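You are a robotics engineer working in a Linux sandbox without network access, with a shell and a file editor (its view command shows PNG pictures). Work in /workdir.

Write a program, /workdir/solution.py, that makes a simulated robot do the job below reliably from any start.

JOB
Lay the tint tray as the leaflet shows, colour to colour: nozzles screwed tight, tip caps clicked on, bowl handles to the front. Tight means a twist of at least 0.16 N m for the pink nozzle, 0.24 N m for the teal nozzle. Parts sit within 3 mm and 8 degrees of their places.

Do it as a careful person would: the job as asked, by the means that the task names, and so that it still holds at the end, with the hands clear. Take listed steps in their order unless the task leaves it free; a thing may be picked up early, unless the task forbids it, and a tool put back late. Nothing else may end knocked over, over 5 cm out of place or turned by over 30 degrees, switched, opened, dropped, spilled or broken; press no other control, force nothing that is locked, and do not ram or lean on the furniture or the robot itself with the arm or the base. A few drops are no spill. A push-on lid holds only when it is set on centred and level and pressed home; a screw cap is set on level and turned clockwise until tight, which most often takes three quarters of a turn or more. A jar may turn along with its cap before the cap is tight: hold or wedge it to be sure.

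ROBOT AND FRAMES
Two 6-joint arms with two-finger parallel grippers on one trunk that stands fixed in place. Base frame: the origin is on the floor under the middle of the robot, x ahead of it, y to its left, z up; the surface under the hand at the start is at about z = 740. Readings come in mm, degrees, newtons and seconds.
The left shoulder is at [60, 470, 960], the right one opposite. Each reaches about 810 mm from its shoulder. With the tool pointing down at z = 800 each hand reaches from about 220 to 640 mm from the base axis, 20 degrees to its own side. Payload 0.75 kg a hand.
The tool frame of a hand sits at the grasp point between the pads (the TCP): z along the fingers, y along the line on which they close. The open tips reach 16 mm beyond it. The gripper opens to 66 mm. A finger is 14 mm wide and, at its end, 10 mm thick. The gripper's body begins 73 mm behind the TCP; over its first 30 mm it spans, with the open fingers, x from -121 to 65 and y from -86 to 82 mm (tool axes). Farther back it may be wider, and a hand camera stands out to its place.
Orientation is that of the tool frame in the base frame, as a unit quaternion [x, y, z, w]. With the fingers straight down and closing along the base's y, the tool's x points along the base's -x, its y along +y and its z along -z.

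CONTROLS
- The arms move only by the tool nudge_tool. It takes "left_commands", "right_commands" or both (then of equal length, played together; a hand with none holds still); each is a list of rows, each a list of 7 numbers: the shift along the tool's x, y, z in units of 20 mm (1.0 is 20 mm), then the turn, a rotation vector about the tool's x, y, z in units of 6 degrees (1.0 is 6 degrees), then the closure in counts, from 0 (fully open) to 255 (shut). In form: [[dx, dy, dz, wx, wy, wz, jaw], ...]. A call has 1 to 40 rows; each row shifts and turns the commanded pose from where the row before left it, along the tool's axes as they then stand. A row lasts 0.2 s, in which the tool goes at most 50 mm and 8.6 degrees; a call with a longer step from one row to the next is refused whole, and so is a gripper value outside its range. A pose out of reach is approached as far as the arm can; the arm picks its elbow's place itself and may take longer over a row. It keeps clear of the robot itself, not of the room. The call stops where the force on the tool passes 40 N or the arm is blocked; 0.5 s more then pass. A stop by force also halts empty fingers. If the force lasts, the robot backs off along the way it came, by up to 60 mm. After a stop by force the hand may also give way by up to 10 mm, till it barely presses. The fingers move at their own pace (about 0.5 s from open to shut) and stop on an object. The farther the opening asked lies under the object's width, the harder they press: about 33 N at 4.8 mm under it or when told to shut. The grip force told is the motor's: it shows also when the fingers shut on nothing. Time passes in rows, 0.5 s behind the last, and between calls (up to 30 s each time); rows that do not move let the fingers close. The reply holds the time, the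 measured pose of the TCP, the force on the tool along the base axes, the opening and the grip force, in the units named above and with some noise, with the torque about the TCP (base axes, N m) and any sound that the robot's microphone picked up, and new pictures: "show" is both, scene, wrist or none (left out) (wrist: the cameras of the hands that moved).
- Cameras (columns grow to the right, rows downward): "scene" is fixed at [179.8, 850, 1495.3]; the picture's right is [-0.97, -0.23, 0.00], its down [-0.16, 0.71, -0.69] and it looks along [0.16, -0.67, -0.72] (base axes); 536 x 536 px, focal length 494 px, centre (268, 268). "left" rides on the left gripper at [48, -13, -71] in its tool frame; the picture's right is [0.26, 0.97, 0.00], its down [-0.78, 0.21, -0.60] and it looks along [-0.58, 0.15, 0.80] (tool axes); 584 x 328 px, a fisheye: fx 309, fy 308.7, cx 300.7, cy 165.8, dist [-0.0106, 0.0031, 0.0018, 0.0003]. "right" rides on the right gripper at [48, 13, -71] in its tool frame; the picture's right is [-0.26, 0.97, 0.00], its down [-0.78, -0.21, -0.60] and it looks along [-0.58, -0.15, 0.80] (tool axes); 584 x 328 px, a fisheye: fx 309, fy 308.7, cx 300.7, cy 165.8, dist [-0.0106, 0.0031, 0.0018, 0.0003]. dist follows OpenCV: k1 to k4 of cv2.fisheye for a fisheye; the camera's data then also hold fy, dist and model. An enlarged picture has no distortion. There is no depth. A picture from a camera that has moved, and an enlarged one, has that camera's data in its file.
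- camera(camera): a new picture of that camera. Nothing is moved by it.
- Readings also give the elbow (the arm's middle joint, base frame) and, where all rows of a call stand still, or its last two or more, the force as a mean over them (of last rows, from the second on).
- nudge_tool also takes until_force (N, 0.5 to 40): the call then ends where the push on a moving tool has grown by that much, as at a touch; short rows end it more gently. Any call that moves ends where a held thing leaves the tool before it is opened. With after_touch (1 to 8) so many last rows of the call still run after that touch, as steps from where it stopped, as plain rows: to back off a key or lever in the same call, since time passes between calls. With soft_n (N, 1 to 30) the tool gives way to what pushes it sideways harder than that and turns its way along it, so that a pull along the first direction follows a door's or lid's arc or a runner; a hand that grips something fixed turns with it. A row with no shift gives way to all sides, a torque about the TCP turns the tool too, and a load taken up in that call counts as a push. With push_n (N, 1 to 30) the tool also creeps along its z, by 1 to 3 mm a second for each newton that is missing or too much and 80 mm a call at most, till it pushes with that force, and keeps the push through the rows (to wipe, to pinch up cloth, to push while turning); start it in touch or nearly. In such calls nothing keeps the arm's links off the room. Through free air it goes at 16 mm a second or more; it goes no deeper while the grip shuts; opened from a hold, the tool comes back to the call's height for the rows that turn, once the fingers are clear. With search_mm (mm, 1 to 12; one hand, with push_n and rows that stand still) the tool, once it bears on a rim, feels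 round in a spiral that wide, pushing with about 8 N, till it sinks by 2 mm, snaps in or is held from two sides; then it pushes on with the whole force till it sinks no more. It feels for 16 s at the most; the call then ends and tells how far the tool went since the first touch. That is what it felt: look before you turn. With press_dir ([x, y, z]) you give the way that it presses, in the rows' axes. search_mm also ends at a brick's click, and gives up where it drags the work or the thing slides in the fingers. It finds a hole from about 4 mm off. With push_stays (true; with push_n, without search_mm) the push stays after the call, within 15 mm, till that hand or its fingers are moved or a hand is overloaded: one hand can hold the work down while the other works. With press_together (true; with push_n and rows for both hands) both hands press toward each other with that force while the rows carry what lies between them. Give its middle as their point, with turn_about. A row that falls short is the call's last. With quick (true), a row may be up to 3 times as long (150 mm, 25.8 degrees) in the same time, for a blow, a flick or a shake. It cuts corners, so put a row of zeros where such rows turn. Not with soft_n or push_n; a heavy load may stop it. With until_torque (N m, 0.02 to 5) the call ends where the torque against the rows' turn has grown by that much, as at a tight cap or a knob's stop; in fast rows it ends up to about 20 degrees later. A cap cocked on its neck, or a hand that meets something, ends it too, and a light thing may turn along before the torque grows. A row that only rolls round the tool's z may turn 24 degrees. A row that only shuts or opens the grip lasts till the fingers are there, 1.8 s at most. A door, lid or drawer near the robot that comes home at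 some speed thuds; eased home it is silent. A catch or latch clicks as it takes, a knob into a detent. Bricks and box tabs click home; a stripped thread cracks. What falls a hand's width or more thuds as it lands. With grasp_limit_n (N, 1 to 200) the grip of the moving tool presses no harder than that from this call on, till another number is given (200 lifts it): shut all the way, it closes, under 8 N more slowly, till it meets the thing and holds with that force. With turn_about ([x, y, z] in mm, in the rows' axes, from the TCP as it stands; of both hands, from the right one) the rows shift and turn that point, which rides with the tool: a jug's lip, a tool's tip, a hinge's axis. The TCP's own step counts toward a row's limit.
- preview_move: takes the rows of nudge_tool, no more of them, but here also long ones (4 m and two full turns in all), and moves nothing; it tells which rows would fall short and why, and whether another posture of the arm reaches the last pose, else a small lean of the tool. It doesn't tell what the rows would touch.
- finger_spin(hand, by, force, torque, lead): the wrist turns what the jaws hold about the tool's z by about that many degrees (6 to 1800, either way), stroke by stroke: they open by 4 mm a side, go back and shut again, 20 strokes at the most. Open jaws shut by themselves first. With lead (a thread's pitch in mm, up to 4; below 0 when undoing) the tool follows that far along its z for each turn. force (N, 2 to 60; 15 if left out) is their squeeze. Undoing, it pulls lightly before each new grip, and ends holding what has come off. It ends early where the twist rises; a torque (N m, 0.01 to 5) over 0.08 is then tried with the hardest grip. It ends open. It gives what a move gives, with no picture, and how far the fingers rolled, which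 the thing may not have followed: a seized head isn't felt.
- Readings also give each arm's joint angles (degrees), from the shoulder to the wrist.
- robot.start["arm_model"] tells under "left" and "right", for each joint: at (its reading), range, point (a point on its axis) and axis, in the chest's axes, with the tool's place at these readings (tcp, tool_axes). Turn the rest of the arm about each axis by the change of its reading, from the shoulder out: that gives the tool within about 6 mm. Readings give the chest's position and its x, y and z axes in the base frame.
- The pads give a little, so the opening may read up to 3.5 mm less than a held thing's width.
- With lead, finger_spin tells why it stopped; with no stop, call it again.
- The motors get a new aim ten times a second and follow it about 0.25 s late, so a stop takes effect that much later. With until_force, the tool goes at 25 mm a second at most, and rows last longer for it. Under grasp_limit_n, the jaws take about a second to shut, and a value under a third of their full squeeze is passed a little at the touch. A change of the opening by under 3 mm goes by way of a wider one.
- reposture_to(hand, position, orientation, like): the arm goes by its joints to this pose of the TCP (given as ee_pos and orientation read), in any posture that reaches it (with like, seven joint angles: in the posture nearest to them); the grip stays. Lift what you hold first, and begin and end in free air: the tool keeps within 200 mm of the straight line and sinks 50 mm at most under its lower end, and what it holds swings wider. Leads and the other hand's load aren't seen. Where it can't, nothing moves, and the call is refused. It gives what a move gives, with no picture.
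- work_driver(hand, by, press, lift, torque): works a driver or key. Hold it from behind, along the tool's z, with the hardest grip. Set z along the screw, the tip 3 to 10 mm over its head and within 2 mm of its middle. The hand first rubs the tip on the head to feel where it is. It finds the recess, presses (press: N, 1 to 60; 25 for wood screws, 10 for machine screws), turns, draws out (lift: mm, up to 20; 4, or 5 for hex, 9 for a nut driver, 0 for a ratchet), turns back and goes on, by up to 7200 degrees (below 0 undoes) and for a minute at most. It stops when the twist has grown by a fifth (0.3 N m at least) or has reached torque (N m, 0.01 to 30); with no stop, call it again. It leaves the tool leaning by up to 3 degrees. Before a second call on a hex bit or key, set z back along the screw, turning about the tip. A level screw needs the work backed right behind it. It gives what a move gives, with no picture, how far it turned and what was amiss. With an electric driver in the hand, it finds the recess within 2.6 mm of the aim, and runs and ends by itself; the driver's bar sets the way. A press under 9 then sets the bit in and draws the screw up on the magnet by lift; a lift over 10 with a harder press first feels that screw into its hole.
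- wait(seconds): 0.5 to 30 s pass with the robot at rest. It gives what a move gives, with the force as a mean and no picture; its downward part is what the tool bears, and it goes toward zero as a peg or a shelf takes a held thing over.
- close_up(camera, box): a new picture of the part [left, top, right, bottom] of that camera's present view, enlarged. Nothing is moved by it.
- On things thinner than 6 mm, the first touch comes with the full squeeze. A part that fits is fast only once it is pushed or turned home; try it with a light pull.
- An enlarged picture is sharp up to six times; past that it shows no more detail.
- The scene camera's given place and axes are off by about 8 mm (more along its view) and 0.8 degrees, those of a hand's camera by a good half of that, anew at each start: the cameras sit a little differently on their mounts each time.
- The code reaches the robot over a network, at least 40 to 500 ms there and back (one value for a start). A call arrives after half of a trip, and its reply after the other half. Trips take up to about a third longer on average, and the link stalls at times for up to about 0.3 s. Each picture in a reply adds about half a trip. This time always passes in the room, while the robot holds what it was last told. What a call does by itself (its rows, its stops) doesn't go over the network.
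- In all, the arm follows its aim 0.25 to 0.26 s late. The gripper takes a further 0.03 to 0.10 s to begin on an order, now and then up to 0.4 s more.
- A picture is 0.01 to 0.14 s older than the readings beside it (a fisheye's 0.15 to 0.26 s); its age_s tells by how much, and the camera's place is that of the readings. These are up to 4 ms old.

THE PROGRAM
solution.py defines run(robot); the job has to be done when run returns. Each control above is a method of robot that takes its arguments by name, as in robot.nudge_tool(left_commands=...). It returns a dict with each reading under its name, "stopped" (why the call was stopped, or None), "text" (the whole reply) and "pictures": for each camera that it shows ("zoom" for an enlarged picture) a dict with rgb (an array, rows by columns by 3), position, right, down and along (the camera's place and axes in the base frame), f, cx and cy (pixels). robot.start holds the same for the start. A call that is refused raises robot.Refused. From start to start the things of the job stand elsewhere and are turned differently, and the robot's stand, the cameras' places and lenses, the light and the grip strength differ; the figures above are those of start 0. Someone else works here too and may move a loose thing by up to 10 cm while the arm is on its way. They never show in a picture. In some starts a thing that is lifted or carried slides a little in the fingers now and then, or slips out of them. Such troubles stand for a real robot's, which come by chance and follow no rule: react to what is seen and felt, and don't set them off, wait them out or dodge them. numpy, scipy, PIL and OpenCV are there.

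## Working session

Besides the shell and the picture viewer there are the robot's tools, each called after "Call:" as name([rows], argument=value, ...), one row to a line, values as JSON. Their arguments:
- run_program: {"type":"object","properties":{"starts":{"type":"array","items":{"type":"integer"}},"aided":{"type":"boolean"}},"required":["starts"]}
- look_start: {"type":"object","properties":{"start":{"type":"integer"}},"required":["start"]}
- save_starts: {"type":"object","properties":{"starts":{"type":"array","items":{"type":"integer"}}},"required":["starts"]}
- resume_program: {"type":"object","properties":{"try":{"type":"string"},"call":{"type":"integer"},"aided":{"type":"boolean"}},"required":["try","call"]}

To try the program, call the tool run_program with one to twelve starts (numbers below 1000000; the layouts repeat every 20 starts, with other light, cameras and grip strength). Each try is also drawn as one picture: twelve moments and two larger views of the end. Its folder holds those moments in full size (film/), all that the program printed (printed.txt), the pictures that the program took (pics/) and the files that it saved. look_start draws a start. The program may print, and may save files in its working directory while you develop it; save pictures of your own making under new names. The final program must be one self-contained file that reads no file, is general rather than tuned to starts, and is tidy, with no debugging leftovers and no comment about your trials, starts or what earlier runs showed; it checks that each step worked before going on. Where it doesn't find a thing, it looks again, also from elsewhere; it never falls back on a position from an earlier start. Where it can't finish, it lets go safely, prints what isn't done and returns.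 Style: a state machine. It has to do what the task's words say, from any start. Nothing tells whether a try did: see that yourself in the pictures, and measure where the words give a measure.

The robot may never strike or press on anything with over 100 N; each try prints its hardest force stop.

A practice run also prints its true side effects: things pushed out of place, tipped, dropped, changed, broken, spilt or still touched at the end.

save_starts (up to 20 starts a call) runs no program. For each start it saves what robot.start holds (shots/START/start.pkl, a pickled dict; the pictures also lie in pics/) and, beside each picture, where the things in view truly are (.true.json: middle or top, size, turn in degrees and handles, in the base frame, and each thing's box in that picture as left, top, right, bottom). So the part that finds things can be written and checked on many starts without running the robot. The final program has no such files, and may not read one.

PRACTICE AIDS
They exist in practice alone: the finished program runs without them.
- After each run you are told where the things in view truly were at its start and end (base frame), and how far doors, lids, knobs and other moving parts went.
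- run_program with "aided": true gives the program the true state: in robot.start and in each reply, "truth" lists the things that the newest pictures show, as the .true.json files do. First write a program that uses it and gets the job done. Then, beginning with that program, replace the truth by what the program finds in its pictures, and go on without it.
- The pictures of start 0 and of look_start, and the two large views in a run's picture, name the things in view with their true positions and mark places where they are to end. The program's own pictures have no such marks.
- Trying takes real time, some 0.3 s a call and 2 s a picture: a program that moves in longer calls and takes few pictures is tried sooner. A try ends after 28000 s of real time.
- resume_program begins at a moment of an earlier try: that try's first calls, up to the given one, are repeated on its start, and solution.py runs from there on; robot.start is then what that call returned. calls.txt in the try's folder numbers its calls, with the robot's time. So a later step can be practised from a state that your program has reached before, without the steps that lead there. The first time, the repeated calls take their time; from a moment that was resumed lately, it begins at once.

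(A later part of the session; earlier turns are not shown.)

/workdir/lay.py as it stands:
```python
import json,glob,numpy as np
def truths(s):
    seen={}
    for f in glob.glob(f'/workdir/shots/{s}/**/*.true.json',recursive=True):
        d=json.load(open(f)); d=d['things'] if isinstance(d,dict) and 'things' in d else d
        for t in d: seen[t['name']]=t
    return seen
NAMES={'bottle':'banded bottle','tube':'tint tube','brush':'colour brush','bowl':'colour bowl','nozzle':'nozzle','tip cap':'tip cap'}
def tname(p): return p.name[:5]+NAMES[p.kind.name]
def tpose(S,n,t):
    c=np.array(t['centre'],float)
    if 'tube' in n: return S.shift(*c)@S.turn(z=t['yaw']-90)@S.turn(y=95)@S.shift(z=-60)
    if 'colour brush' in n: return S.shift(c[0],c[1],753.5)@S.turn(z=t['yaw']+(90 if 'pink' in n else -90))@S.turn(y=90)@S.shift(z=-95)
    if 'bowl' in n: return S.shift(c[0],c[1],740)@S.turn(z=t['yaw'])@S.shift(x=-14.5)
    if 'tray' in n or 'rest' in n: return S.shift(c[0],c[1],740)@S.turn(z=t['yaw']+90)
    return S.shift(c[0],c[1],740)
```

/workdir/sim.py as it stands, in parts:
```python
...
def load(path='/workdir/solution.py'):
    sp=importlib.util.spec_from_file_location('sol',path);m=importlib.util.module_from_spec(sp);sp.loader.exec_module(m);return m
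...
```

```bash
cd /workdir; cat src/g_arm.py
```

```text
# ---------------------------------------------------------------- ways through the room

CRUISE = TABLE + 135.0


class Trouble(Exception):
    """A step did not work out as it should."""


def stride(a, b):
    """How far apart two poses of the tool are; a degree counts as 5 mm."""
    way = step_of(invert(a) @ b)
    return max(norm(way[:3]), 5.0 * norm(way[3:]))


def joint_line(side, a, b):
    count = int(max(np.abs(b - a) * [9, 10, 8, 5, 5, 5]) / 16) + 1
    return [a + (b - a) * (i + 1) / count for i in range(count)]


def tool_line(side, a, b):
    """The postures along the straight line between two poses; None if one is out of reach."""
    count = int(stride(a, b) / 12) + 1
    path = [backward(side, blend(a, b, i / count)) for i in range(count + 1)]
    if any(q is None or (q < JOINT_LOW - 1.5).any() or (q > JOINT_HIGH + 1.5).any() for q in path):
        return None
    return path[1:] if np.abs(np.diff(path, axis=0)).max() < 20 else None


def paced(side, path, pace):
    """Postures one row apart along a path, setting off and arriving gently."""
    poses = [forward(side, q) for q in path]
    run = np.cumsum([0.0] + [stride(a, b) + 1e-6 for a, b in zip(poses, poses[1:])])
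    marks = [0.0]
    while marks[-1] < run[-1]:
        marks.append(marks[-1] + min(pace, 6 + 0.7 * marks[-1], 4 + 0.4 * (run[-1] - marks[-1])))
    return list(np.stack([np.interp(marks[1:], run, column) for column in np.transpose(path)], axis=1))


class Router:
    """Finds one arm's way: up from between the things, over them, and down again."""

    def __init__(self, room, arm):
        self.side, self.space, self.load = arm.side, room.space(arm), arm.load
        self.gap = arm.gap if arm.load else arm.opening
        self.solids = arm.load and Solids(arm.load.pieces, [0.0] * len(arm.load.pieces), arm.load.grip)
        self.points = np.concatenate([one.points for one in (hand_solids(arm.side, OPEN), self.solids) if one])
        self.level = arm.load is not None and arm.load.kind is BOTTLE and arm.load.pose[2, 2] > 0.9

    def lowest(self, q):
        pose = forward(self.side, q)
        return (self.points @ pose[2, :3]).min() + pose[2, 3]

    def clearance(self, q):
        return self.space.clearance(q, self.gap, self.solids)

    def passes(self, path, margin, height=0.0):
        path = path[len(path) // 2::-1] + path[len(path) // 2 + 1:]
        if self.level and any((forward(self.side, q) @ self.load.grip)[2, 2] < 0.93 for q in path):
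            return False
        return all(self.lowest(q) >= height for q in path) and all(self.clearance(q) >= margin for q in path)

    def climb(self, q):
        pose, rise = forward(self.side, q), CRUISE - self.lowest(q)
        inward = unit(np.r_[(SHOULDER[self.side] - pose[:3, 3])[:2], 0.0])
        margin, best = min(self.clearance(q), 12.0) - 1.0, [q]
        for slant in (0 * inward, 0.4 * inward, -0.7 * pose[:3, 2], inward, -0.5 * inward, 2 * inward):
            way = UP + slant * [1, 1, 0]
            for share in (1.0, 0.6, 0.3) if rise > 2 else ():
                path = tool_line(self.side, pose, shift(*way * rise * share) @ pose)
                if path and self.lowest(path[-1]) > self.lowest(best[-1]) + 5 and self.passes(path, margin):
                    best = [q] + path
        return best

    def stopovers(self, a, b):
        """Postures high over the table by way of which the arm may get from a to b."""
        chance, poses = np.random.default_rng(0), [forward(self.side, q) for q in (a, b)]
        for count in range(1500):
            place = blend(*poses, chance.random())[:3, 3] + (chance.normal(size=3) + [0, 0, 0.5]) * min(30 + count, 150)
            turned = turn(z=chance.uniform(-180, 180)) @ poses[count % 2] if count % 3 else blend(*poses, chance.random())
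            q = posture(self.side, frame(turned[:3, :3], place))
            if q is not None:
                yield q

    def cruise(self, a, b):
        margin = min(self.clearance(a), self.clearance(b), 22.0) - 1.0
        height = min(self.lowest(a), self.lowest(b), CRUISE) - 12.0

        def link(a, b):
            lines = (joint_line(self.side, a, b), tool_line(self.side, forward(self.side, a), forward(self.side, b)))
            return next(([a] + line for line in lines if line and self.passes(line, margin, height)), None)

        direct = link(a, b)
        if direct:
            return [direct]
        outs, ins = [], []
        for via in itertools.islice((q for q in self.stopovers(a, b) if self.passes([q], margin, height)), 120):
            out, back = link(a, via), link(via, b)
            if out and back:
                return [out, back]
            pairs = [(out, other) for other in ins[-4:] if out] + [(other, back) for other in outs[-4:] if back]
            for first, last in pairs:
                middle = link(first[-1], last[0])
                if middle:
                    return [first, middle, last]
            outs, ins = outs + [out] * bool(out), ins + [back] * bool(back)
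        raise Trouble("the %s arm finds no free way" % self.side)

    def way(self, start, goal):
        up, down = self.climb(start), self.climb(goal)[::-1]
        return [path for path in [up] + self.cruise(up[-1], down[0]) + [down] if len(path) > 1]


# ---------------------------------------------------------------- the arms

#                   waist, shoulder, elbow, forearm, wrist, roll
EFFORT = np.array([0.3, 0.6, 0.42, 0.2, 0.2, 0.1])
TRIM_LIMIT = np.array([0.15, 0.5, 0.4, 0.25, 0.3, 0.2])
STIFFNESS = np.radians([60.0, 265.0, 260.0, 10.4, 37.5, 10.4])
STRETCHED = 50.0


def usual_lag(side, q):
    """How far from its command friction and weight leave each joint: when it came rising, and when falling."""
    _, wrist, pose = links(side, q)
    reach = norm((wrist + 100 * pose[:3, 2] - SHOULDER[side])[:2]) / 500
    return np.array([[-0.16, 0.68 * reach - 0.38, 0.0, -0.12, -0.15, -0.12], [0.16, 2.45 * reach, 0.75, 0.12, 0.28, 0.12]])


def weighting(axis, across, along):
    """Scales a miss of the tool by its tolerances across and along an axis."""
    lengthwise, weight = np.outer(axis, axis), np.eye(6) * 0.8
    weight[:3, :3] = (np.eye(3) - lengthwise) / across + lengthwise / along
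    return weight


class Arm:
    """One arm. Poses and joint angles are true ones: the readings plus the calibrated offsets.

    Friction lets a joint rest anywhere in a band round its command. The edges of that band, the
    usual lags plus a `trim` felt on the way, are added to the commands in advance.
    """

    def __init__(self, robot, side, room):
        self.robot, self.side, self.room = robot, side, room
        self.lens = View(robot.start["pictures"][side])
        self.offset = np.zeros(6)
        self.trim = np.zeros((2, 6))
        self.sightings = []
        self.opening = OPEN
        self.load = None
        self.read(robot.start)
        self.given_mount = self.mount = invert(self.reading) @ self.lens.given
        self.command = self.reading
        self.home = self.q

    def read(self, reply):
        side, way = self.side, 1 if self.side == "left" else -1
        self.reading = frame(Rotation.from_quat(reply[side + "_orientation"]).as_matrix(), reply[side + "_ee_pos"])
        self.joints = np.delete(reply[side + "_joint angles"], 2) * [-way, 1, 1, way, 1, way]
        self.gap = reply[side + "_finger_gap"]
        self.force, self.torque = np.array(reply[side + "_contact_force"]), np.array(reply[side + "_ft_torque"])
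        self.words = reply["text"]
        self._stands_at(self.reading)

    def _stands_at(self, reading):
        """Takes the joint angles that best suit both their own coarse readings and that of the tool's pose."""
        rough, weight = forward(self.side, self.joints), np.array([12.0] * 3 + [16.0] * 3)
        miss = np.r_[reading[:3, 3] - rough[:3, 3], turn_of(reading @ invert(rough))]
        rows = np.r_[jacobian(self.side, self.joints) * weight[:, None], np.eye(6) * 15.0]
        self.angles = self.joints + np.linalg.lstsq(rows, np.r_[miss * weight, np.zeros(6)], rcond=None)[0]
        if self.load:
            self.load.pose = self.pose @ self.load.grip

    @property
    def q(self):
        return self.angles + self.offset

    @property
    def pose(self):
        return forward(self.side, self.q)

    @property
    def aimed(self):
        aimed = backward(self.side, self.command)
        return self.aim(self.q, 0.0) if aimed is None else aimed

    def aim(self, q, push):
        """The command for resting at q, leaning into each joint's friction by `push` (-1 to 1)."""
        rising, falling = usual_lag(self.side, q) + self.trim
        return q - self.offset - (rising + falling) / 2 + (falling - rising) / 2 * push

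    def pressure(self, force, torque=(0, 0, 0)):
        """What to add to the command for the tool to press with this force and torque."""
        return jacobian(self.side, self.q).T @ np.r_[np.degrees(force) / 1000, torque] / STIFFNESS

    def take_over(self):
        """Gives the arm a command that is known exactly, where it stands."""
        self.command = forward(self.side, self.aim(self.q, 0.0))
        place, turned = self.command[:3, 3], Rotation.from_matrix(self.command[:3, :3]).as_quat()
        with contextlib.suppress(self.robot.Refused):
            self.read(self.robot.reposture_to(hand=self.side, position=place.tolist(), orientation=turned.tolist()))

    def _play(self, goals, options):
        """Plays rows through these commanded poses; returns why they were stopped, if they were.

        The robot takes a row to 0.1 mm and 0.01 degrees.
        """
        rows, poses, pose = [], [], self.command
        jaw = int(round(np.clip(255 * (1 - self.opening / OPEN), 0, 255)))
        for goal in goals:
            count = int(stride(pose, goal) / 42) + 1
            for target in [blend(pose, goal, (i + 1) / count) for i in range(count)]:
                way = step_of(invert(pose) @ target)
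                way = np.r_[way[:3].round(1), way[3:].round(2)]
                rows.append(np.r_[way[:3] / 20, way[3:] / 6].tolist() + [jaw])
                pose = pose @ step(way)
                poses.append(pose)
        for first in range(0, len(rows), 40):
            reply = self.robot.nudge_tool(**{self.side + "_commands": rows[first:first + 40]}, **options)
            self.command = poses[first:first + 40][-1]
            self.read(reply)
            if reply["stopped"]:
                return reply["stopped"]
        return None

    def send(self, goals, **options):
        """As _play. A stretched arm takes its own friction for a large force, so it may go on after a stop."""
        for _ in range(4):
            stopped = self._play(goals, options)
            if not stopped:
                return
            self.take_over()
            if self.q[2] > STRETCHED:
                break
            goals = goals[int(np.argmin([stride(self.command, goal) for goal in goals])):]
        raise Trouble("the %s arm was stopped: %s" % (self.side, stopped))

    def drive(self, aims):
        self.send([forward(self.side, aim) for aim in aims])

    def set_fingers(self, opening, **options):
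        self.opening = opening
        self.send([self.command] * 3, **options)

    def relax(self):
        """Takes the command back to where the tool presses on nothing."""
        self.trim *= 0.0
        self.drive([self.aim(self.q, 0.0)] * 2)

    def follow(self, path, extra=0.0):
        """Moves through the postures in `path`, one row each; `extra` is added to the commands."""
        self.trim *= 0.0
        middle, aims = self.aim(self.q, 0.0), []
        push = np.clip((self.aimed - extra - middle) / (self.aim(self.q, 1.0) - middle), -1, 1)
        for q, change in zip(path, np.diff(np.r_[[self.q], path], axis=0)):
            push = np.clip(push + change / 0.12, -1, 1)
            aims.append(self.aim(q, push) + extra)
        self.drive(aims + [aims[-1]] * 2)

    def travel(self, goal):
        """Goes to this posture, keeping clear of everything."""
        paths = Router(self.room, self).way(self.q, goal)
        self.follow([q for path in paths for q in paced(self.side, path, 38.0)])

    def slide(self, goal, pace=15.0, extra=0.0):
        """Goes to this pose along a straight line."""
        path = tool_line(self.side, self.pose, goal)
        if path is None:
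            raise Trouble("the %s arm can't reach along its line" % self.side)
        self.follow(paced(self.side, [self.q] + path, pace), extra)

    def miss(self, goal, point):
        return np.r_[carry(goal, point) - carry(self.pose, point), turn_of(goal @ invert(self.pose))]

    def correct(self, goal, point, weight):
        """One step toward the goal, by the joints with little friction and those that need not turn round."""
        before, aimed, miss = self.q, self.aimed, weight @ self.miss(goal, point)
        slope = jacobian(self.side, before)
        slope[:3] += np.cross(np.radians(slope[3:]).T, self.pose[:3, :3] @ point).T
        slack = np.zeros(6)
        for _ in range(3):
            effort = np.diag(EFFORT + 2.5 * slack) / max(1.0, norm(miss) / 6)
            change = np.linalg.lstsq(np.r_[weight @ slope, effort], np.r_[miss, np.zeros(6)], rcond=None)[0]
            slack = np.maximum(slack, np.sign(change) * (self.aim(before, np.sign(change)) - aimed))
        way = np.sign(change) * (np.abs(change) * np.linalg.norm(weight @ slope, axis=0) > 0.2)
        self.drive([np.where(way == 0, aimed, self.aim(before + change, way))] * 2)
        self.trim += 0.3 * (self.q - before - change) * [way > 0, way < 0]
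        self.trim = np.clip(self.trim, -TRIM_LIMIT, TRIM_LIMIT)
        DEV['it'] = DEV.get('it', 0) + 1

    def settle(self, goal, point=(0, 0, 0), axis=UP, across=0.7, along=2.0, tries=8):
        """Works the tool's `point` onto its place at the pose `goal`; returns by how much it still misses."""
        weight = weighting(axis, across, along)
        for _ in range(tries):
            miss = self.miss(goal, point)
            if norm((weight @ miss)[:3]) < 1.0 and norm(miss[3:]) < 1.5:
                break
            self.correct(goal, point, weight)
        return self.miss(goal, point)[:3]

    def steer(self, goal, point=(0, 0, 0), pace=8.0, across=1.2, give=6.0):
        """Goes toward this pose in short, corrected steps, or till it trails them by `give`; returns the way left."""
        start = self.pose
        way = carry(goal, point) - carry(start, point)
        count, axis = int(norm(way) / pace) + 1, unit(way)
        for i in range(count):
            target = blend(start, goal, (i + 1) / count)
            for _ in range(3):
                self.correct(target, point, weighting(axis, across, 2.0))
                miss = self.miss(target, point)[:3]
                if norm(np.cross(miss, axis)) < across and miss @ axis < give:
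                    break
            if miss @ axis > give:
                break
        return float(self.miss(goal, point)[:3] @ axis)

    def press(self, force):
        """Presses with this force, over and above the joints' friction; returns how far the tool went that way."""
        before, rest = self.pose[:3, 3], self.aim(self.q, 0.0)
        extra = self.pressure(force)
        aim = self.aim(self.q, np.sign(extra) * (np.abs(extra) > 0.1)) + extra
        self.drive([rest + (aim - rest) * share for share in (0.4, 0.6, 0.75, 0.9, 1.0, 1.0)])
        return float((self.pose[:3, 3] - before) @ unit(force))

    def camera_at(self, pose):
        """The hand camera's plain view as it would stand at this pose of the tool."""
        self.lens.pose = pose @ self.mount
        return self.lens

    def look(self, points=None, span=120.0):
        """An undistorted picture around these points, at least `span` wide there, or of all that the camera sees."""
        lens = self.camera_at(self.pose)
        box = [0, 0, int(lens.size[0]), int(lens.size[1])] if points is None else lens.box_around(points, span)
        view = View(self.robot.close_up(camera=self.side, box=box)["pictures"]["zoom"])
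        self._stands_at(view.given @ invert(self.given_mount))
        view.pose, view.side = self.pose @ self.mount, self.side
        return view
```

```bash
cd /workdir; cat src/h_sight.py src/i_skills.py; cat exp/harness.py exp/common.py exp/x3.py exp/x7.py
```

```text
# ---------------------------------------------------------------- looking at things

LIMB = [block(PLAIN, (-42, 42), (-42, 42), (-30, 330))]
TRAY_CORNERS = np.array([[x, y, z] for x in (-82, 92) for y in (-150, 150) for z in (FLOOR, 40)])


def along(start, end):
    """A pose at `start` whose z points to `end`."""
    z = unit(end - start)
    y = unit(np.cross(UP, z))
    return frame(np.c_[np.cross(y, z), y, z], start)


@functools.lru_cache(maxsize=None)
def hand_pieces(side, gap):
    return hand_shape(side, gap)


class Sight:
    """Measures where things are, with the hand cameras."""

    def __init__(self, room):
        self.room = room

    def blockers(self, view, subject, postures=None):
        """All else that the view shows, as patches."""
        found = []
        for thing in self.room.things():
            if thing is not subject:
                found += patches(view, thing.pose, thing.pieces, 1.0 * view.scale_at(thing.centre()))
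        for arm in self.room.arms:
            elbow, wrist, pose = links(arm.side, (postures or {}).get(arm.side, arm.q))
            hand = hand_pieces(arm.side, float(round(arm.gap)))
            found += patches(view, pose, hand[:2] if view.side == arm.side else hand, 1.5 * view.scale_at(pose[:3, 3]))
            if view.side != arm.side:
                found += patches(view, along(SHOULDER[arm.side], elbow), LIMB) + patches(view, along(elbow, wrist), LIMB)
        return found

    def freedom(self, thing, off):
        """The axes in which a thing may be out of its believed pose by about `off`, and how far in each."""
        if thing.grip is not None:
            tool = thing.pose @ invert(thing.grip)
            return tool @ shift(4, 0, 10), [off, 0.5, off, 1.5 * off, 2.5 * off, off]
        spin = 0.0 if thing.kind in (BOTTLE, NOZZLE, CAP) else 2.0 * off
        if thing.seated:
            return thing.pose, [off, off, off / 2, off / 2, off / 2, 2 * spin]
        level = shift(*thing.centre()) @ turn(z=heading(thing.pose[:3, 2]))
        if abs(thing.pose[2, 2]) < 0.7:
            return level, [off, off, 1.2, {TUBE: 8.0, BRUSH: 3.0}.get(thing.kind, 0.0), 1.5, 2.0 * off]
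        return level, [off, off, 1.0, 0.5, 0.5, spin / 4 if thing is self.room.tray else spin]

    def fit(self, thing, views, off=2.5):
        about, spread = self.freedom(thing, off)
        first = float(np.clip(2.0 * off * max(view.scale_at(thing.centre()) for view in views), 8, 36))
        reaches = np.geomspace(first, 3.0, 5).round().tolist() + [3.0]
        return Fit(views, thing.pieces, thing.pose, spread, about, [self.blockers(view, thing) for view in views], reaches)

    def refit(self, thing, views, off=2.5):
        """Moves the thing's believed pose onto what the views show; returns the fit, or None if it isn't there."""
        fit = self.fit(thing, views, off)
        if fit.count < 20 or fit.support < 0.45:
            return None
        if thing.grip is not None:
            thing.grip = thing.grip @ invert(thing.pose) @ fit.pose
        self.room.move(thing, fit.pose)
        return fit

    def check_grip(self, part, view):
        """Tells whether the part is still in the fingers, and follows it where it has slid in them."""
        loose = self.fit(part, [view], 2.5)
        slid = norm(carry(loose.pose, part.middle) - part.centre()) > 2.5 or angle_between(loose.pose[:3, 2], part.pose[:3, 2]) > 5
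        return self.refit(part, [view], 2.5 if slid else 0.25) is not None

    def viewpoints(self, arm, target, distances, leans, aside=0.0):
        """Free postures from which the arm's camera has the target in sight, clear of its fingers."""
        router = Router(self.room, arm)
        ray = unit(arm.mount[:3, :3] @ [aside, -0.15, 1.0])
        for distance, lean, yaw in itertools.product(distances, leans, range(0, 360, 20)):
            pose = pointing((0, 0, 0), yaw, lean)
            pose[:3, 3] = target - pose[:3, :3] @ (arm.mount[:3, 3] + ray * distance)
            q = posture(arm.side, pose)
            if q is not None and strain(q) < 1.5 and router.passes([q], 25.0, CRUISE):
                yield q

    def sight_tray(self, arm, reach):
        """Looks at the tray and keeps its pose as the hand camera sees it; tells whether it was seen well."""
        tray = self.room.tray
        view = arm.look(carry(tray.pose, TRAY_CORNERS))
        rough = match_roughly(view, tray.pose, tray.pieces, reach)
        fit = Fit([view], tray.pieces, rough, [30, 30, 30, 10, 10, 10], about=view.pose, reaches=(14, 10, 7, 4, 3, 3))
        if fit.support < 0.5 or fit.count < 120:
            return False
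        doubt = np.linalg.inv(fit.information[:6, :6] + 1e-6 * np.eye(6)) + np.diag([0.3] * 3 + [0.06] * 3) ** 2
        arm.sightings.append((arm.angles, invert(view.pose) @ fit.pose, np.linalg.cholesky(np.linalg.inv(doubt)).T))
        return True

    def calibrate(self):
        """Fits the joints' offsets, the cameras' mounts and the tray's pose to all sightings of the tray."""
        arms, guess = self.room.arms, self.room.tray.pose
        spread = np.r_[np.tile([3, 2, 2, 5, 3, 4, 4, 4, 4, 0.3, 0.3, 0.3], len(arms)), 30, 30, 10]

        def tray_at(x):
            return shift(*guess[:2, 3] + x[-3:-1], TABLE) @ turn(z=heading(guess[:3, 0]) + x[-1])

        def misses(x):
            found = [x / spread]
            for k, arm in enumerate(arms):
                mount = arm.given_mount @ step(x[12 * k + 6:12 * k + 12])
                for angles, seen, weight in arm.sightings:
                    camera = forward(arm.side, angles + x[12 * k:12 * k + 6]) @ mount
                    found.append(weight @ step_of(invert(camera) @ tray_at(x) @ invert(seen)))
            return np.concatenate(found)

        x = least_squares(misses, np.zeros(len(spread)), loss="soft_l1", f_scale=2.0, x_scale=spread).x
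        for k, arm in enumerate(arms):
            arm.offset = x[12 * k:12 * k + 6]
            arm.mount = arm.given_mount @ step(x[12 * k + 6:12 * k + 12])
        self.room.tray.pose = tray_at(x)


def spread_out(items, count, key):
    """So many of the items, as unlike each other as may be."""
    keys, chosen = np.array([key(item) for item in items]), [0]
    while len(chosen) < min(count, len(items)):
        chosen.append(int(cdist(keys, keys[chosen]).min(axis=1).argmax()))
    return [items[k] for k in chosen] if items else []


# ---------------------------------------------------------------- handling the parts


class Hands:
    """The skills: each one checks its own work and raises Trouble where it did not work out."""

    def __init__(self, room, sight):
        self.room, self.sight = room, sight

    def park(self, arm):
        if np.abs(arm.q - arm.home).max() > 6:
            arm.travel(arm.home)

    def go(self, arm, pose):
        q = backward(arm.side, pose)
        if q is None or (q < JOINT_LOW - 1.5).any() or (q > JOINT_HIGH + 1.5).any():
            raise Trouble("the %s arm can't reach there" % arm.side)
        arm.travel(q)

    def pick(self, part, leg):
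        arm, grip, planned = leg.arm, leg.grip, part.centre()

        def tool():
            return part.pose @ turn(z=leg.angle) @ grip.pose

        def aim_anew(off):
            if not self.sight.refit(part, [arm.look(part.points())], off):
                raise Trouble("the %s is not where it was" % part.name)
            if norm(part.centre() - planned) > 10:
                raise Trouble("the %s has moved" % part.name)

        arm.opening = opening(grip)
        self.go(arm, tool() @ shift(z=-BACK_OFF))
        aim_anew(3.0)
        arm.steer(tool() @ shift(z=-8), pace=14, across=2.0)
        aim_anew(1.5)
        arm.steer(tool())
        note('miss', arm.settle(tool(), along=1.2), DEV.pop('it', 0))
        arm.set_fingers(0.0, grasp_limit_n=part.kind.force)
        note('gap', arm.gap, 'part in tool', step_of(invert(arm.pose) @ tool()))
        if not grip.width - 5 < arm.gap < grip.width + 4:
            raise Trouble("the fingers did not close on the %s" % part.name)
        part.grip = invert(arm.pose) @ part.pose
        part.grip[1, 3] -= (invert(arm.pose) @ tool())[1, 3]
        arm.load, part.seated = part, False
        arm.steer(shift(z=leg.start.lift) @ arm.pose, pace=16, across=2.0)
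        if not self.sight.check_grip(part, arm.look(part.points())):
            raise Trouble("the %s is not in the hand" % part.name)

    def bring(self, part, leg):
        """Brings the held part to just over its place and returns the tool's pose for each height over that."""
        arm, tray = leg.arm, self.room.tray
        base = self.room.base_of(part) if leg.end.socketed else tray
        place = invert(base.pose) @ leg.end.pose @ turn(z=leg.spin)

        def tool(height):
            return base.pose @ shift(z=height) @ place @ invert(part.grip)

        sink = part.kind.sink if leg.end.socketed else 0.0
        self.go(arm, tool(leg.end.lift))
        for height, off in ((sink + 10.0, 2.5), (sink + 4.0, 1.0)):
            view = arm.look(np.r_[part.points(), part.points(base.pose @ place)], 220.0)
            if not self.sight.check_grip(part, view):
                raise Trouble("the %s is not in the hand" % part.name)
            self.sight.refit(tray, [view], off)
            if base is not tray:
                self.sight.refit(base, [view], 0.5)
            arm.steer(tool(height), part.grip[:3, 3], pace=12)
            note('miss', arm.settle(tool(height), part.grip[:3, 3], across=off / 2), DEV.pop('it', 0))
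        return tool

    def lower(self, arm, tool, sink):
        """Lets the held part down into its place; returns how far over it the part came to rest."""
        foot = arm.load.grip[:3, 3]
        if sink > 16 and arm.steer(tool(sink - 7.0), foot, pace=3.0, across=0.9, give=4.5) > 4.5:
            return -arm.miss(tool(0.0), foot)[2]
        arm.steer(tool(-9.0), foot, *((5.0, 2.5) if sink > 16 else (3.0, 0.9)), give=4.5)
        return -arm.miss(tool(0.0), foot)[2]

    def place(self, part, leg):
        arm = leg.arm
        tool = self.bring(part, leg)
        note('height', self.lower(arm, tool, part.kind.sink if leg.end.socketed else 0.0))
        pose = tool(0.0) @ part.grip
        self.release(arm, leg.grip)
        part.pose, part.seated = pose, leg.end.socketed
        view = arm.look(part.points(), 220.0)
        self.sight.refit(self.room.tray, [view], 1.5)
        self.sight.refit(part, [view], 1.0)

    def release(self, arm, grip):
        before = arm.pose
        arm.relax()
        note('relaxed', arm.pose[:3, 3] - before[:3, 3])
        arm.set_fingers(opening(grip))
        note('opened', arm.pose[:3, 3] - before[:3, 3])
        arm.load.grip = arm.load = None
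        arm.steer(arm.pose @ shift(z=-BACK_OFF), pace=16, across=2.5)


# ================================================================ DEV HARNESS
import sys, pickle, time, base64, zlib, traceback, builtins
np.set_printoptions(precision=2,suppress=True,linewidth=190)
LOG=[];DEV=dict(calls=0,truth={},t=0.0,checkpoints={},cpu=time.process_time())
NOTES=[]
def note(*a): NOTES.append(' '.join(['[%d %.0fs]'%(DEV['calls'],DEV['t'])]+[('%.2f'%v if isinstance(v,(float,np.floating)) else str(v)) for v in a]))
class Logged:
    def __init__(s,robot):
        s.r=robot;s.Refused=robot.Refused;s.start=dict(robot.start);s._truth(robot.start)
    def _truth(s,r):
        if r.get('truth'):
            for t in r['truth']: DEV['truth'][t['name']]=dict(t,call=DEV['calls'])
    def __getattr__(s,name):
        def call(**k):
            DEV['calls']+=1
            r=getattr(s.r,name)(**k);s._truth(r);DEV['t']=r.get('time_s',DEV['t'])
            e=dict(tag='call',n=DEV['calls'],name=name,args={a:b for a,b in k.items() if 'commands' not in a},reply={a:b for a,b in r.items() if a not in('pictures','truth','text')})
            extra=[l for l in r['text'].split('\n') if l.strip() and not l.startswith(('left_','right_','time_s','chest','stops so far')) and 'joints allow a turn' not in l and name!='close_up']
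            if extra: e['extra']=extra;note('   text:',' | '.join(extra)[:400])
            LOG.append(e);return r
        return call
TN={'bottle':'banded bottle','tube':'tint tube','brush':'colour brush','bowl':'colour bowl','nozzle':'nozzle','tip cap':'tip cap'}
def tname(p): return p.name[:5]+TN[p.kind.name] if p.kind else {'tray':'tint tray'}.get(p.name,p.name)
def tpose(n,t):
    c=np.array(t['centre'],float)
    if 'tube' in n: return shift(*c)@turn(z=t['yaw']-90)@turn(y=95)@shift(z=-60)
    if 'colour brush' in n: return shift(c[0],c[1],753.5)@turn(z=t['yaw']+(90 if 'pink' in n else -90))@turn(y=90)@shift(z=-95)
    if 'bowl' in n: return shift(c[0],c[1],740)@turn(z=t['yaw'])@shift(x=-14.5)
    if 'tray' in n or 'rest' in n: return shift(c[0],c[1],740)@turn(z=t['yaw']+90)
    return shift(c[0],c[1],740)
def versus(thing):
    t=DEV['truth'].get(tname(thing))
    if not t or DEV['calls']-t['call']>0 or thing.pose is None: return ''
    mid=thing.centre() if thing.name!='tray' else carry(thing.pose,[0,0,26])
    return 'err %s tilt true %s mine %.1f'%(mid-np.array(t['centre']),t.get('tilt'),angle_between(thing.pose[:3,2],UP))
_look=Arm.look
def look(s,*a,**k):
    v=_look(s,*a,**k);v.n=DEV['calls']
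    LOG.append(dict(tag='view',n=v.n,side=s.side,png=cv2.imencode('.png',v.rgb)[1].tobytes(),pose=v.pose.copy(),f=v.focal[0],c=v.centre,state=state(s.room),truth={n:t for n,t in DEV['truth'].items() if t['call']==v.n}));return v
Arm.look=look
_refit=Sight.refit;_fit=Sight.fit
def fit(s,thing,views,*a,**k):
    DEV['fit']=f=_fit(s,thing,views,*a,**k);LOG.append(dict(tag='fit',name=thing.name,views=[getattr(v,'n',None) for v in views],before=thing.pose.copy(),pose=f.pose,count=f.count,support=f.support));return f
def refit(s,thing,views,*a,**k):
    b=thing.pose.copy();r=_refit(s,thing,views,*a,**k);f=DEV['fit']
    note('  fit',thing.name,'OK' if r else 'FAILED','n',f.found,'sup %.2f'%f.support,'moved',carry(f.pose,thing.middle)-carry(b,thing.middle),'%.1fdeg'%norm(turn_of(f.pose@invert(b))),'doubt %.1f'%f.doubt_at([0,0,0]),versus(thing));return r
Sight.fit=fit;Sight.refit=refit
_send=Arm.send
def send(s,goals,**k):
    try: _send(s,goals,**k)
    finally: LOG.append(dict(tag='send',n=DEV['calls'],side=s.side,rows=len(goals),aimed=s.aimed.copy(),angles=s.angles.copy(),edge=usual_lag(s.side,s.q)+s.trim,pose=s.pose.copy(),gap=s.gap,by=sys._getframe(2).f_code.co_name))
Arm.send=send
PLAINTYPES=(int,float,bool,str,type(None),np.ndarray,np.floating,np.bool_)
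def state(room):
    plain=lambda o,skip:{k:(v.copy() if isinstance(v,np.ndarray) else v) for k,v in vars(o).items() if isinstance(v,PLAINTYPES) and k not in skip}
    return dict(corner=room.corner,things={t.name:plain(t,('skin','middle','kind')) for t in [room.tray,room.rest]+room.parts},
        arms={a.side:dict(plain(a,('load',)),load=a.load and a.load.name) for a in room.arms})
def checkpoint(room,name):
    DEV['checkpoints'][DEV['calls']]=dict(state(room),name=name,lens=DEV['lens'],truth=dict(DEV['truth']),calls=DEV['calls']);note('CHECKPOINT',name)
def restore(room,c):
    room.corner=c['corner'];by={t.name:t for t in [room.tray,room.rest]+room.parts}
    for n,d in c['things'].items(): vars(by[n]).update(d)
    for a in room.arms:
        vars(a).update({k:v for k,v in c['arms'][a.side].items() if k not in('lag','edge','twist')});a.load=a.load and by[a.load]
def harness(robot,work):
    c=pickle.loads(zlib.decompress(base64.b64decode(RESUME))) if RESUME else None
    r=Logged(robot)
    if c:
        DEV['calls']=c['calls'];DEV['truth']=dict(c['truth']);r.start=dict(c['arms']['left']['reply0'],pictures=c['lens']) if 0 else dict(r.start,pictures=c['lens'])
        if 'left_ee_pos' not in r.start: r.start=dict(r.wait(seconds=0.5),pictures=c['lens'])
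    DEV['lens']={s:dict(p,rgb=np.zeros_like(p['rgb'])) for s,p in r.start['pictures'].items()}
    try: work(r,c)
    except Exception as e: note(traceback.format_exc());print('CRASH',repr(e)[:200])
    finally:
        note('END cpu %.0f'%(time.process_time()-DEV['cpu']));open('notes.txt','w').write('\n'.join(NOTES)+'\n');pickle.dump(LOG,open('log.pkl','wb'));pickle.dump(DEV['checkpoints'],open('checkpoints.pkl','wb'))
def setup(robot,c,calibrate=True):
    room=Room();room.arms=[Arm(robot,s,room) for s in('left','right')];sight=Sight(room);hands=Hands(room,sight)
    if c: restore(room,c);return room,sight,hands
    T=DEV['truth'];room.tray.pose=true=tpose('tray',T['tint tray']);tr=room.tray.pose[:2,3]
    room.corner=np.array([180+50*np.round((tr[0]-322)/50),np.round((tr[1]-5)/50)*50-370])
    L,R=room.arms;L.home=posture('left',pointing([200,640,1080],0));R.home=posture('right',pointing([60,-190,1080],90))
    for a in room.arms: a.take_over()
    hands.park(R)
    for a in room.arms if calibrate else ():
        qs=list(sight.viewpoints(a,carry(room.tray.pose,[10,0,20]),(270,330,390),(-20,0,20,40)))
        ok=[]
        for q in sorted(spread_out(qs,7,lambda q:q/[20,20,20,30,25,70]),key=lambda q:q[5]):
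            a.travel(q);ok.append(sight.sight_tray(a,60))
        note(a.side,len(qs),'viewpoints',ok)
        hands.park(a)
    calibrate and sight.calibrate();note(room.tray.pose[:3,3]-true[:3,3],L.offset,R.offset)
    for p in room.parts+[room.rest]:
        if tname(p) in T: p.pose=room.tray.pose@invert(true)@tpose(tname(p),T[tname(p)])
        else: note('NO TRUTH',p.name)
    checkpoint(room,'calibrated')
    return room,sight,hands
def legs(room,hands,part):
    way=plan_carrying(room,part)
    note(part.name,[(l.arm.side,part.kind.grips.index(l.grip),l.angle,round(float(l.cost),1)) for l in way])
    for a in room.arms:
        if a is not way[0].arm: hands.park(a)
    return way
def tr(*names):
    return ' | '.join('%s %s yaw %s tilt %s'%(n,DEV['truth'][n]['centre'],DEV['truth'][n].get('yaw'),DEV['truth'][n].get('tilt')) for n in names if n in DEV['truth'] and DEV['truth'][n]['call']==DEV['calls'])
def run(robot): harness(robot,work)
def work(robot,c):
    room,sight,hands=setup(robot,c)
    part=room.parts[2];arm=next(a for a in room.arms if a.load);bottle=room.parts[0]
    spin=heading(part.pose[:3,0])-heading(bottle.pose[:3,0])
    tool=lambda h:bottle.pose@shift(z=100+h)@turn(z=spin)@invert(part.grip)
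    ray=unit(np.r_[(part.centre()-(arm.pose@arm.mount)[:3,3])[:2],0])
    for d in(0.8,2,-.4,1.4,.6,2.6):
        t=lambda h:shift(*ray*d)@tool(h)
        arm.settle(t(17),part.grip[:3,3],across=0.5)
        h=hands.lower(arm,t,14);v=arm.look(part.points(),120)
        note('TRY',d,'height',h,'off',(part.pose[:3,3]-room.seat_of(part)[:3,3])[:2],tr('pink nozzle','pink banded bottle'))
        if h<9: break
        arm.relax();arm.slide(t(19))
    checkpoint(room,'nozzle on')
    grip=part.grip;foot=grip[:3,3];centre=room.seat_of(part)[:3,3]
    def at(a,z): return shift(centre[0],centre[1],z)@turn(z=a)@invert(grip)
    a0=heading(part.pose[:3,0]);note('lean',angle_between(arm.pose[:3,2],-UP),arm.q)
    hi,lo=35,-45;a=0;T=DEV['truth']
    for stroke in range(17):
        F=8 if stroke<3 else 14 if stroke<6 else 20
        out=[]
        while a>lo:
            a=max(a-(10 if stroke>7 else 40),lo);z=carry(arm.pose,foot)[2]
            qs=[backward(arm.side,blend(arm.pose,at(a0+a,z),k/4)) for k in(1,2,3,4)]
            arm.follow(qs,extra=arm.pressure(-UP*F))
            tw=arm.torque@arm.pose[:3,2];m=-arm.miss(at(a0+a,centre[2]),foot);tz=arm.torque[2];Fz=arm.force[2]
            if stroke>7:
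                arm.look(part.points(),60);note('   turn',a,m,'tw %.2f tz %.2f Fz %.0f'%(tw,tz,Fz),'noz',T['pink nozzle']['yaw'],'bot',T['pink banded bottle']['yaw'],'rel',wrap(T['pink nozzle']['yaw']-T['pink banded bottle']['yaw']))
            if abs(tw)>0.9: break
        v=arm.look(part.points(),120);note('STROKE',stroke,F,m,'tw %.2f tz %.2f Fz %.0f'%(tw,tz,Fz),tr('pink nozzle','pink banded bottle').replace('pink ',''))
        if abs(tw)>0.9 or stroke==12: break
        z=carry(arm.pose,foot)[2]
        arm.relax();arm.set_fingers(44);arm.load=None;a=hi
        if stroke==7: checkpoint(room,'nearly tight')
        arm.follow([backward(arm.side,at(a0+b,z)) for b in np.linspace(lo,hi,10)[1:]]);m=arm.settle(at(a0+a,centre[2]+max(0,5.5-.6*stroke)),foot,across=1.0,along=1.5)
        arm.set_fingers(0,grasp_limit_n=200);arm.load=part;note('back',m,DEV.pop('it',0),'gap',arm.gap)
        if abs(arm.gap-30)>3: break
    arm.relax();arm.set_fingers(42);arm.load=None;v=arm.look(part.points(),120);note(tr('pink nozzle','pink banded bottle'))
def work(robot,c):
    room,sight,hands=setup(robot,c);arm=room.arms[0];D=[]
    for yaw,lean in((-25,5),(-25,50),(-80,40),(20,35)):
        arm.opening=0;tip=np.array([4,0,16.5]);goal=pointing((440,268,TABLE),yaw,lean)@shift(*-tip)
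        try: hands.go(arm,shift(z=25)@goal)
        except Trouble as e: note(e);continue
        arm.steer(shift(z=-15)@goal,tip,pace=4,give=5);base=arm.pose;rest=arm.aim(arm.q,0);note(arm.q,carry(base,tip))
        J=jacobian('left',arm.q);sh=np.array([0,1.,0,0,0,0])
        for dz,dx,dy in[(1.5,0,0),(2.5,0,0),(3.2,0,0),(3.2,4,0),(3.2,8,0),(3.2,0,0),(3.2,-4,0),(3.2,-8,0),(3.2,0,0),(3.2,0,5),(3.2,0,10),(3.2,0,0),(3.2,0,-5),(3.2,0,-10),(3.2,0,0),(2,0,0),(1,0,0),(0,0,0)]:
            r=turn(z=arm.q[0])[:3,:3]@[dx*.7,dy*.7,0];a=rest+np.linalg.solve(J,np.r_[r,0,0,0])+0.55*dz*np.array([0,1,.45,0,0,0])
            arm.drive([(arm.aimed+a)/2,a,a,a]);D.append((arm.angles.copy(),arm.aimed.copy(),arm.force,arm.torque,(yaw,lean,dz,dx,dy),carry(arm.pose,tip)-carry(base,tip)))
        pickle.dump(D,open('D.pkl','wb'));arm.relax();arm.slide(shift(z=30)@goal)
    pickle.dump(D,open('D.pkl','wb'))
```

View /workdir/start0/pics/000_scene.png

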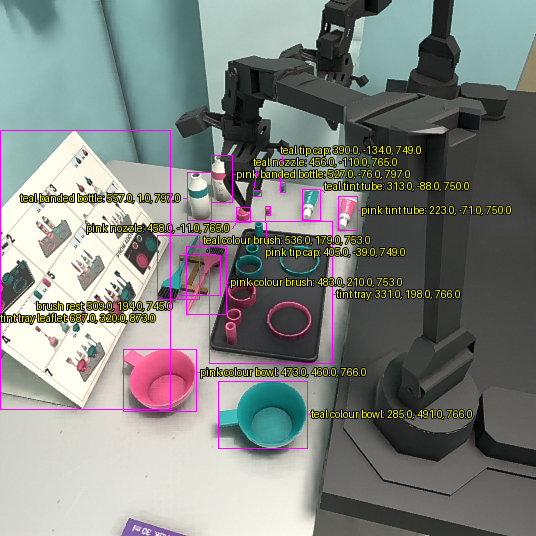

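```bash
cd /workdir; ls shots/2 shots/2/pics; python - <<'E'
import json
t=json.load(open('/workdir/shots/2/pics/000_scene.true.json'))
for x in (t if isinstance(t,list) else t.get('things',t)): print(x)
E
cat p1.py; cat sim.py | head -50; cat ov.py
```

```text
shots/2:
pics
start.pkl

shots/2/pics:
000_left.json
000_left.png
000_left.true.json
000_right.json
000_right.png
000_right.true.json
000_scene.json
000_scene.png
000_scene.true.json
{'name': 'tint tray', 'centre': [353.0, 56.0, 766.0], 'size': [330.0, 200.0, 52.0], 'yaw': -88.0, 'tilt': 0, 'foot_top_z': [740.0, 792.0], 'box': [228, 213, 353, 345]}
{'name': 'pink colour bowl', 'centre': [538.0, 395.0, 766.0], 'size': [136.0, 105.0, 53.0], 'yaw': -15.0, 'tilt': 0, 'foot_top_z': [740.0, 793.0], 'box': [110, 340, 175, 398]}
{'name': 'pink banded bottle', 'centre': [594.0, -240.0, 797.0], 'size': [44.0, 44.0, 114.0], 'yaw': 135.0, 'tilt': 0, 'foot_top_z': [740.0, 854.0], 'box': [237, 142, 255, 184]}
{'name': 'pink tint tube', 'centre': [287.0, -200.0, 750.0], 'size': [38.0, 25.0, 120.0], 'yaw': 15.0, 'tilt': 94, 'foot_top_z': [730.0, 769.0], 'box': [344, 196, 358, 228]}
{'name': 'pink colour brush', 'centre': [543.0, 132.0, 753.0], 'size': [7.0, 40.0, 190.0], 'yaw': 170.0, 'tilt': 90, 'foot_top_z': [750.0, 757.0], 'box': [177, 245, 235, 303]}
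{'name': 'teal colour bowl', 'centre': [350.0, 356.0, 766.0], 'size': [136.0, 105.0, 53.0], 'yaw': 30.0, 'tilt': 0, 'foot_top_z': [740.0, 793.0], 'box': [204, 350, 281, 408]}
{'name': 'teal banded bottle', 'centre': [543.0, -64.0, 797.0], 'size': [44.0, 44.0, 114.0], 'yaw': 90.0, 'tilt': 0, 'foot_top_z': [740.0, 854.0], 'box': [227, 185, 247, 229]}
{'name': 'teal tint tube', 'centre': [373.0, -198.0, 750.0], 'size': [38.0, 25.0, 120.0], 'yaw': 3.0, 'tilt': 94, 'foot_top_z': [730.0, 769.0], 'box': [310, 191, 331, 220]}
{'name': 'teal colour brush', 'centre': [590.0, 93.0, 753.0], 'size': [7.0, 40.0, 190.0], 'yaw': 170.0, 'tilt': 90, 'foot_top_z': [750.0, 757.0], 'box': [159, 233, 217, 288]}
{'name': 'pink nozzle', 'centre': [569.0, -128.0, 765.0], 'size': [31.0, 31.0, 50.0], 'yaw': -122.0, 'tilt': 0, 'foot_top_z': [740.0, 790.0]}
{'name': 'pink tip cap', 'centre': [464.0, -188.0, 749.0], 'size': [12.0, 12.0, 18.0], 'yaw': 100.0, 'tilt': 0, 'foot_top_z': [740.0, 758.0], 'box': [282, 195, 287, 203]}
{'name': 'teal nozzle', 'centre': [503.0, -142.0, 765.0], 'size': [31.0, 31.0, 50.0], 'yaw': 171.0, 'tilt': 0, 'foot_top_z': [740.0, 790.0], 'box': [258, 193, 270, 213]}
{'name': 'teal tip cap', 'centre': [528.0, -192.0, 749.0], 'size': [12.0, 12.0, 18.0], 'yaw': -59.0, 'tilt': 0, 'foot_top_z': [740.0, 758.0]}
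{'name': 'brush rest', 'centre': [567.0, 112.0, 745.0], 'size': [90.0, 90.0, 10.0], 'yaw': -100.0, 'tilt': 0, 'foot_top_z': [740.0, 750.0], 'box': [182, 248, 226, 290]}
import sys,time,numpy as np,lib0 as S
from lay import *
class A:
    def __init__(s,side,h): s.side=side;s.home=s.q=h
import os,dbg
WHY=os.environ.get('WHY','').split(',')
for st in map(int,sys.argv[1:]):
    T=truths(st);room=S.Room();room.tray.pose=tpose(S,'tray',T['tint tray']);tr=room.tray.pose[:2,3]
    room.corner=np.array([180+50*np.round((tr[0]-322)/50),np.round((tr[1]-5)/50)*50-370])
    room.arms=[A('left',S.posture('left',S.pointing([200,640,1080],0))),A('right',S.posture('right',S.pointing([60,-190,1080],90)))]
    if 'brush rest' in T: room.rest.pose=tpose(S,'rest',T['brush rest'])
    for p in room.parts:
        if tname(p) in T: p.pose=tpose(S,tname(p),T[tname(p)])
    print('START',st,tr)
    for p in room.parts:
        if p.pose is not None and p.name in WHY:
            print(p.name,'here',S.carry(p.pose,p.middle).round());dbg.station(S,room,p,p.pose);os.environ.get('GOAL') and dbg.station(S,room,p,room.seat_of(p),p.kind.spins,True)
        elif p.pose is not None and WHY==['']:
            t=time.time();w=S.plan_carrying(room,p)
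            print('  %-13s'%p.name,None if w is None else ' | '.join('%s g%d lean%3.0f>%3.0f c%.1f%s'%(l.arm.side[0],p.kind.grips.index(l.grip),S.angle_between((l.start.pose@S.turn(z=l.angle)@l.grip.pose)[:3,2],-S.UP),S.angle_between((l.end.pose@S.turn(z=l.angle)@l.grip.pose)[:3,2],-S.UP),l.cost,'' if l.end.socketed else ' @%d,%d'%tuple(S.carry(S.invert(room.tray.pose)@l.end.pose,p.middle)[:2])) for l in w),'%.0fs'%(time.time()-t),'' if w and w[-1].end.socketed else 'FAIL',flush=True)
        p.pose=room.seat_of(p)@S.turn(z=p.kind.spins[0]);p.seated=True
"""a crude stand-in robot for smoke tests: kinematics only, black pictures"""
import pickle,numpy as np,sys,importlib.util,os
from lay import truths
def load(path='/workdir/solution.py'):
    sp=importlib.util.spec_from_file_location('sol',path);m=importlib.util.module_from_spec(sp);sp.loader.exec_module(m);return m
class Fake:
    class Refused(Exception): pass
    def __init__(s,S,st):
        s.S=S;s.start=pickle.load(open(f'/workdir/shots/{st}/start.pkl','rb'));s.start['truth']=list(truths(st).values());s.r=dict(s.start)
        s.cmd={d:S.frame(S.Rotation.from_quat(s.start[d+'_orientation']).as_matrix(),s.start[d+'_ee_pos']) for d in('left','right')}
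        s.mount={d:S.invert(s.cmd[d])@S.camera_pose(s.start['pictures'][d]) for d in s.cmd};s.act=dict(s.cmd);s.q={d:S.backward(d,s.cmd[d]) for d in s.cmd};s.t=0
    def go(s,d):
        S=s.S;c=S.backward(d,s.cmd[d]);assert c is not None
        s.q[d]=np.clip(s.q[d],*(c+S.usual_lag(d,c)));s.act[d]=S.forward(d,s.q[d])
    def reply(s):
        r=dict(s.r,stopped=None,text='',pictures={},time_s=s.t)
        for d,p in s.act.items(): r[d+'_ee_pos']=p[:3,3].tolist();r[d+'_orientation']=s.S.Rotation.from_matrix(p[:3,:3]).as_quat().tolist()
        for d,q in s.q.items(): w=1 if d=='left' else -1;r[d+'_joint angles']=np.insert(q*[-w,1,1,w,1,w],2,0).tolist()
        return r
    def reposture_to(s,hand,position,orientation): s.cmd[hand]=s.S.frame(s.S.Rotation.from_quat(orientation).as_matrix(),position);s.go(hand);return s.reply()
    def nudge_tool(s,**k):
        for d in s.cmd:
            for row in k.get(d+'_commands',[]):
                assert np.linalg.norm(row[:3])*20<=50 and np.linalg.norm(row[3:6])*6<=8.6,row
                s.cmd[d]=s.cmd[d]@s.S.step(np.r_[np.array(row[:3])*20,np.array(row[3:6])*6]);s.go(d);s.t+=.2;s.r[d+'_finger_gap']=max(66*(1-row[6]/255),s.width)
        return s.reply()
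    width=0
    def wait(s,seconds): return s.reply()
    def close_up(s,camera,box):
        p=s.act[camera]@s.mount[camera];f=309*584/max(box[2]-box[0],box[3]-box[1])
        return dict(text='',stopped=None,pictures=dict(zoom=dict(rgb=np.zeros((584,584,3),np.uint8),position=p[:3,3],right=p[:3,0],down=p[:3,1],along=p[:3,2],f=f,cx=(300-box[0])*f/309,cy=(166-box[1])*f/309)))
if __name__=='__main__':
    S=load();r=Fake(S,int(sys.argv[1]));os.chdir('/tmp')
    S.Sight.refit=lambda s,t,v,*a,**k:s.fit(t,v,*a,**k)
    pick=S.Hands.pick
    def p(s,part,leg,*a):
        r.width=leg.grip.width;return pick(s,part,leg,*a)
    S.Hands.pick=p
    S.run(r)
"""ov.py RUN OUT SIZE COLS calls...: views with the fitted outlines"""
import sys,numpy as np,cv2,lib0 as S
from lg import *
L=load(sys.argv[1]);want=list(map(int,sys.argv[5:]));room=S.Room();by={t.name:t for t in [room.tray,room.rest]+room.parts}
class A: pass
ims=[]
for n in want:
    e=next(e for e in L if e['tag']=='view' and e['n']==abs(n));v=toview(e,S);v.side=e['side'];im=v.rgb.copy()
    room.arms=[]
    for sd,d in e['state']['arms'].items():
        a=A();a.side=sd;a.q=d['angles']+d['offset'];a.gap=d['gap'];room.arms.append(a)
    for k,d in e['state']['things'].items(): vars(by[k]).update(d)
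    if n>0:
        for f in L:
            if f['tag']=='fit' and n in f['views']:
                t=by[f['name']];overlay(S,v,f['pose'],t.pieces,im,S.Sight(room).blockers(v,t))
        a=next(a for a in room.arms if a.side==v.side);overlay(S,v,S.forward(a.side,a.q),S.hand_shape(a.side,a.gap)[:2],im)
    ims.append(im)
mont(ims,sys.argv[2],int(sys.argv[4]),int(sys.argv[3]),want)
```

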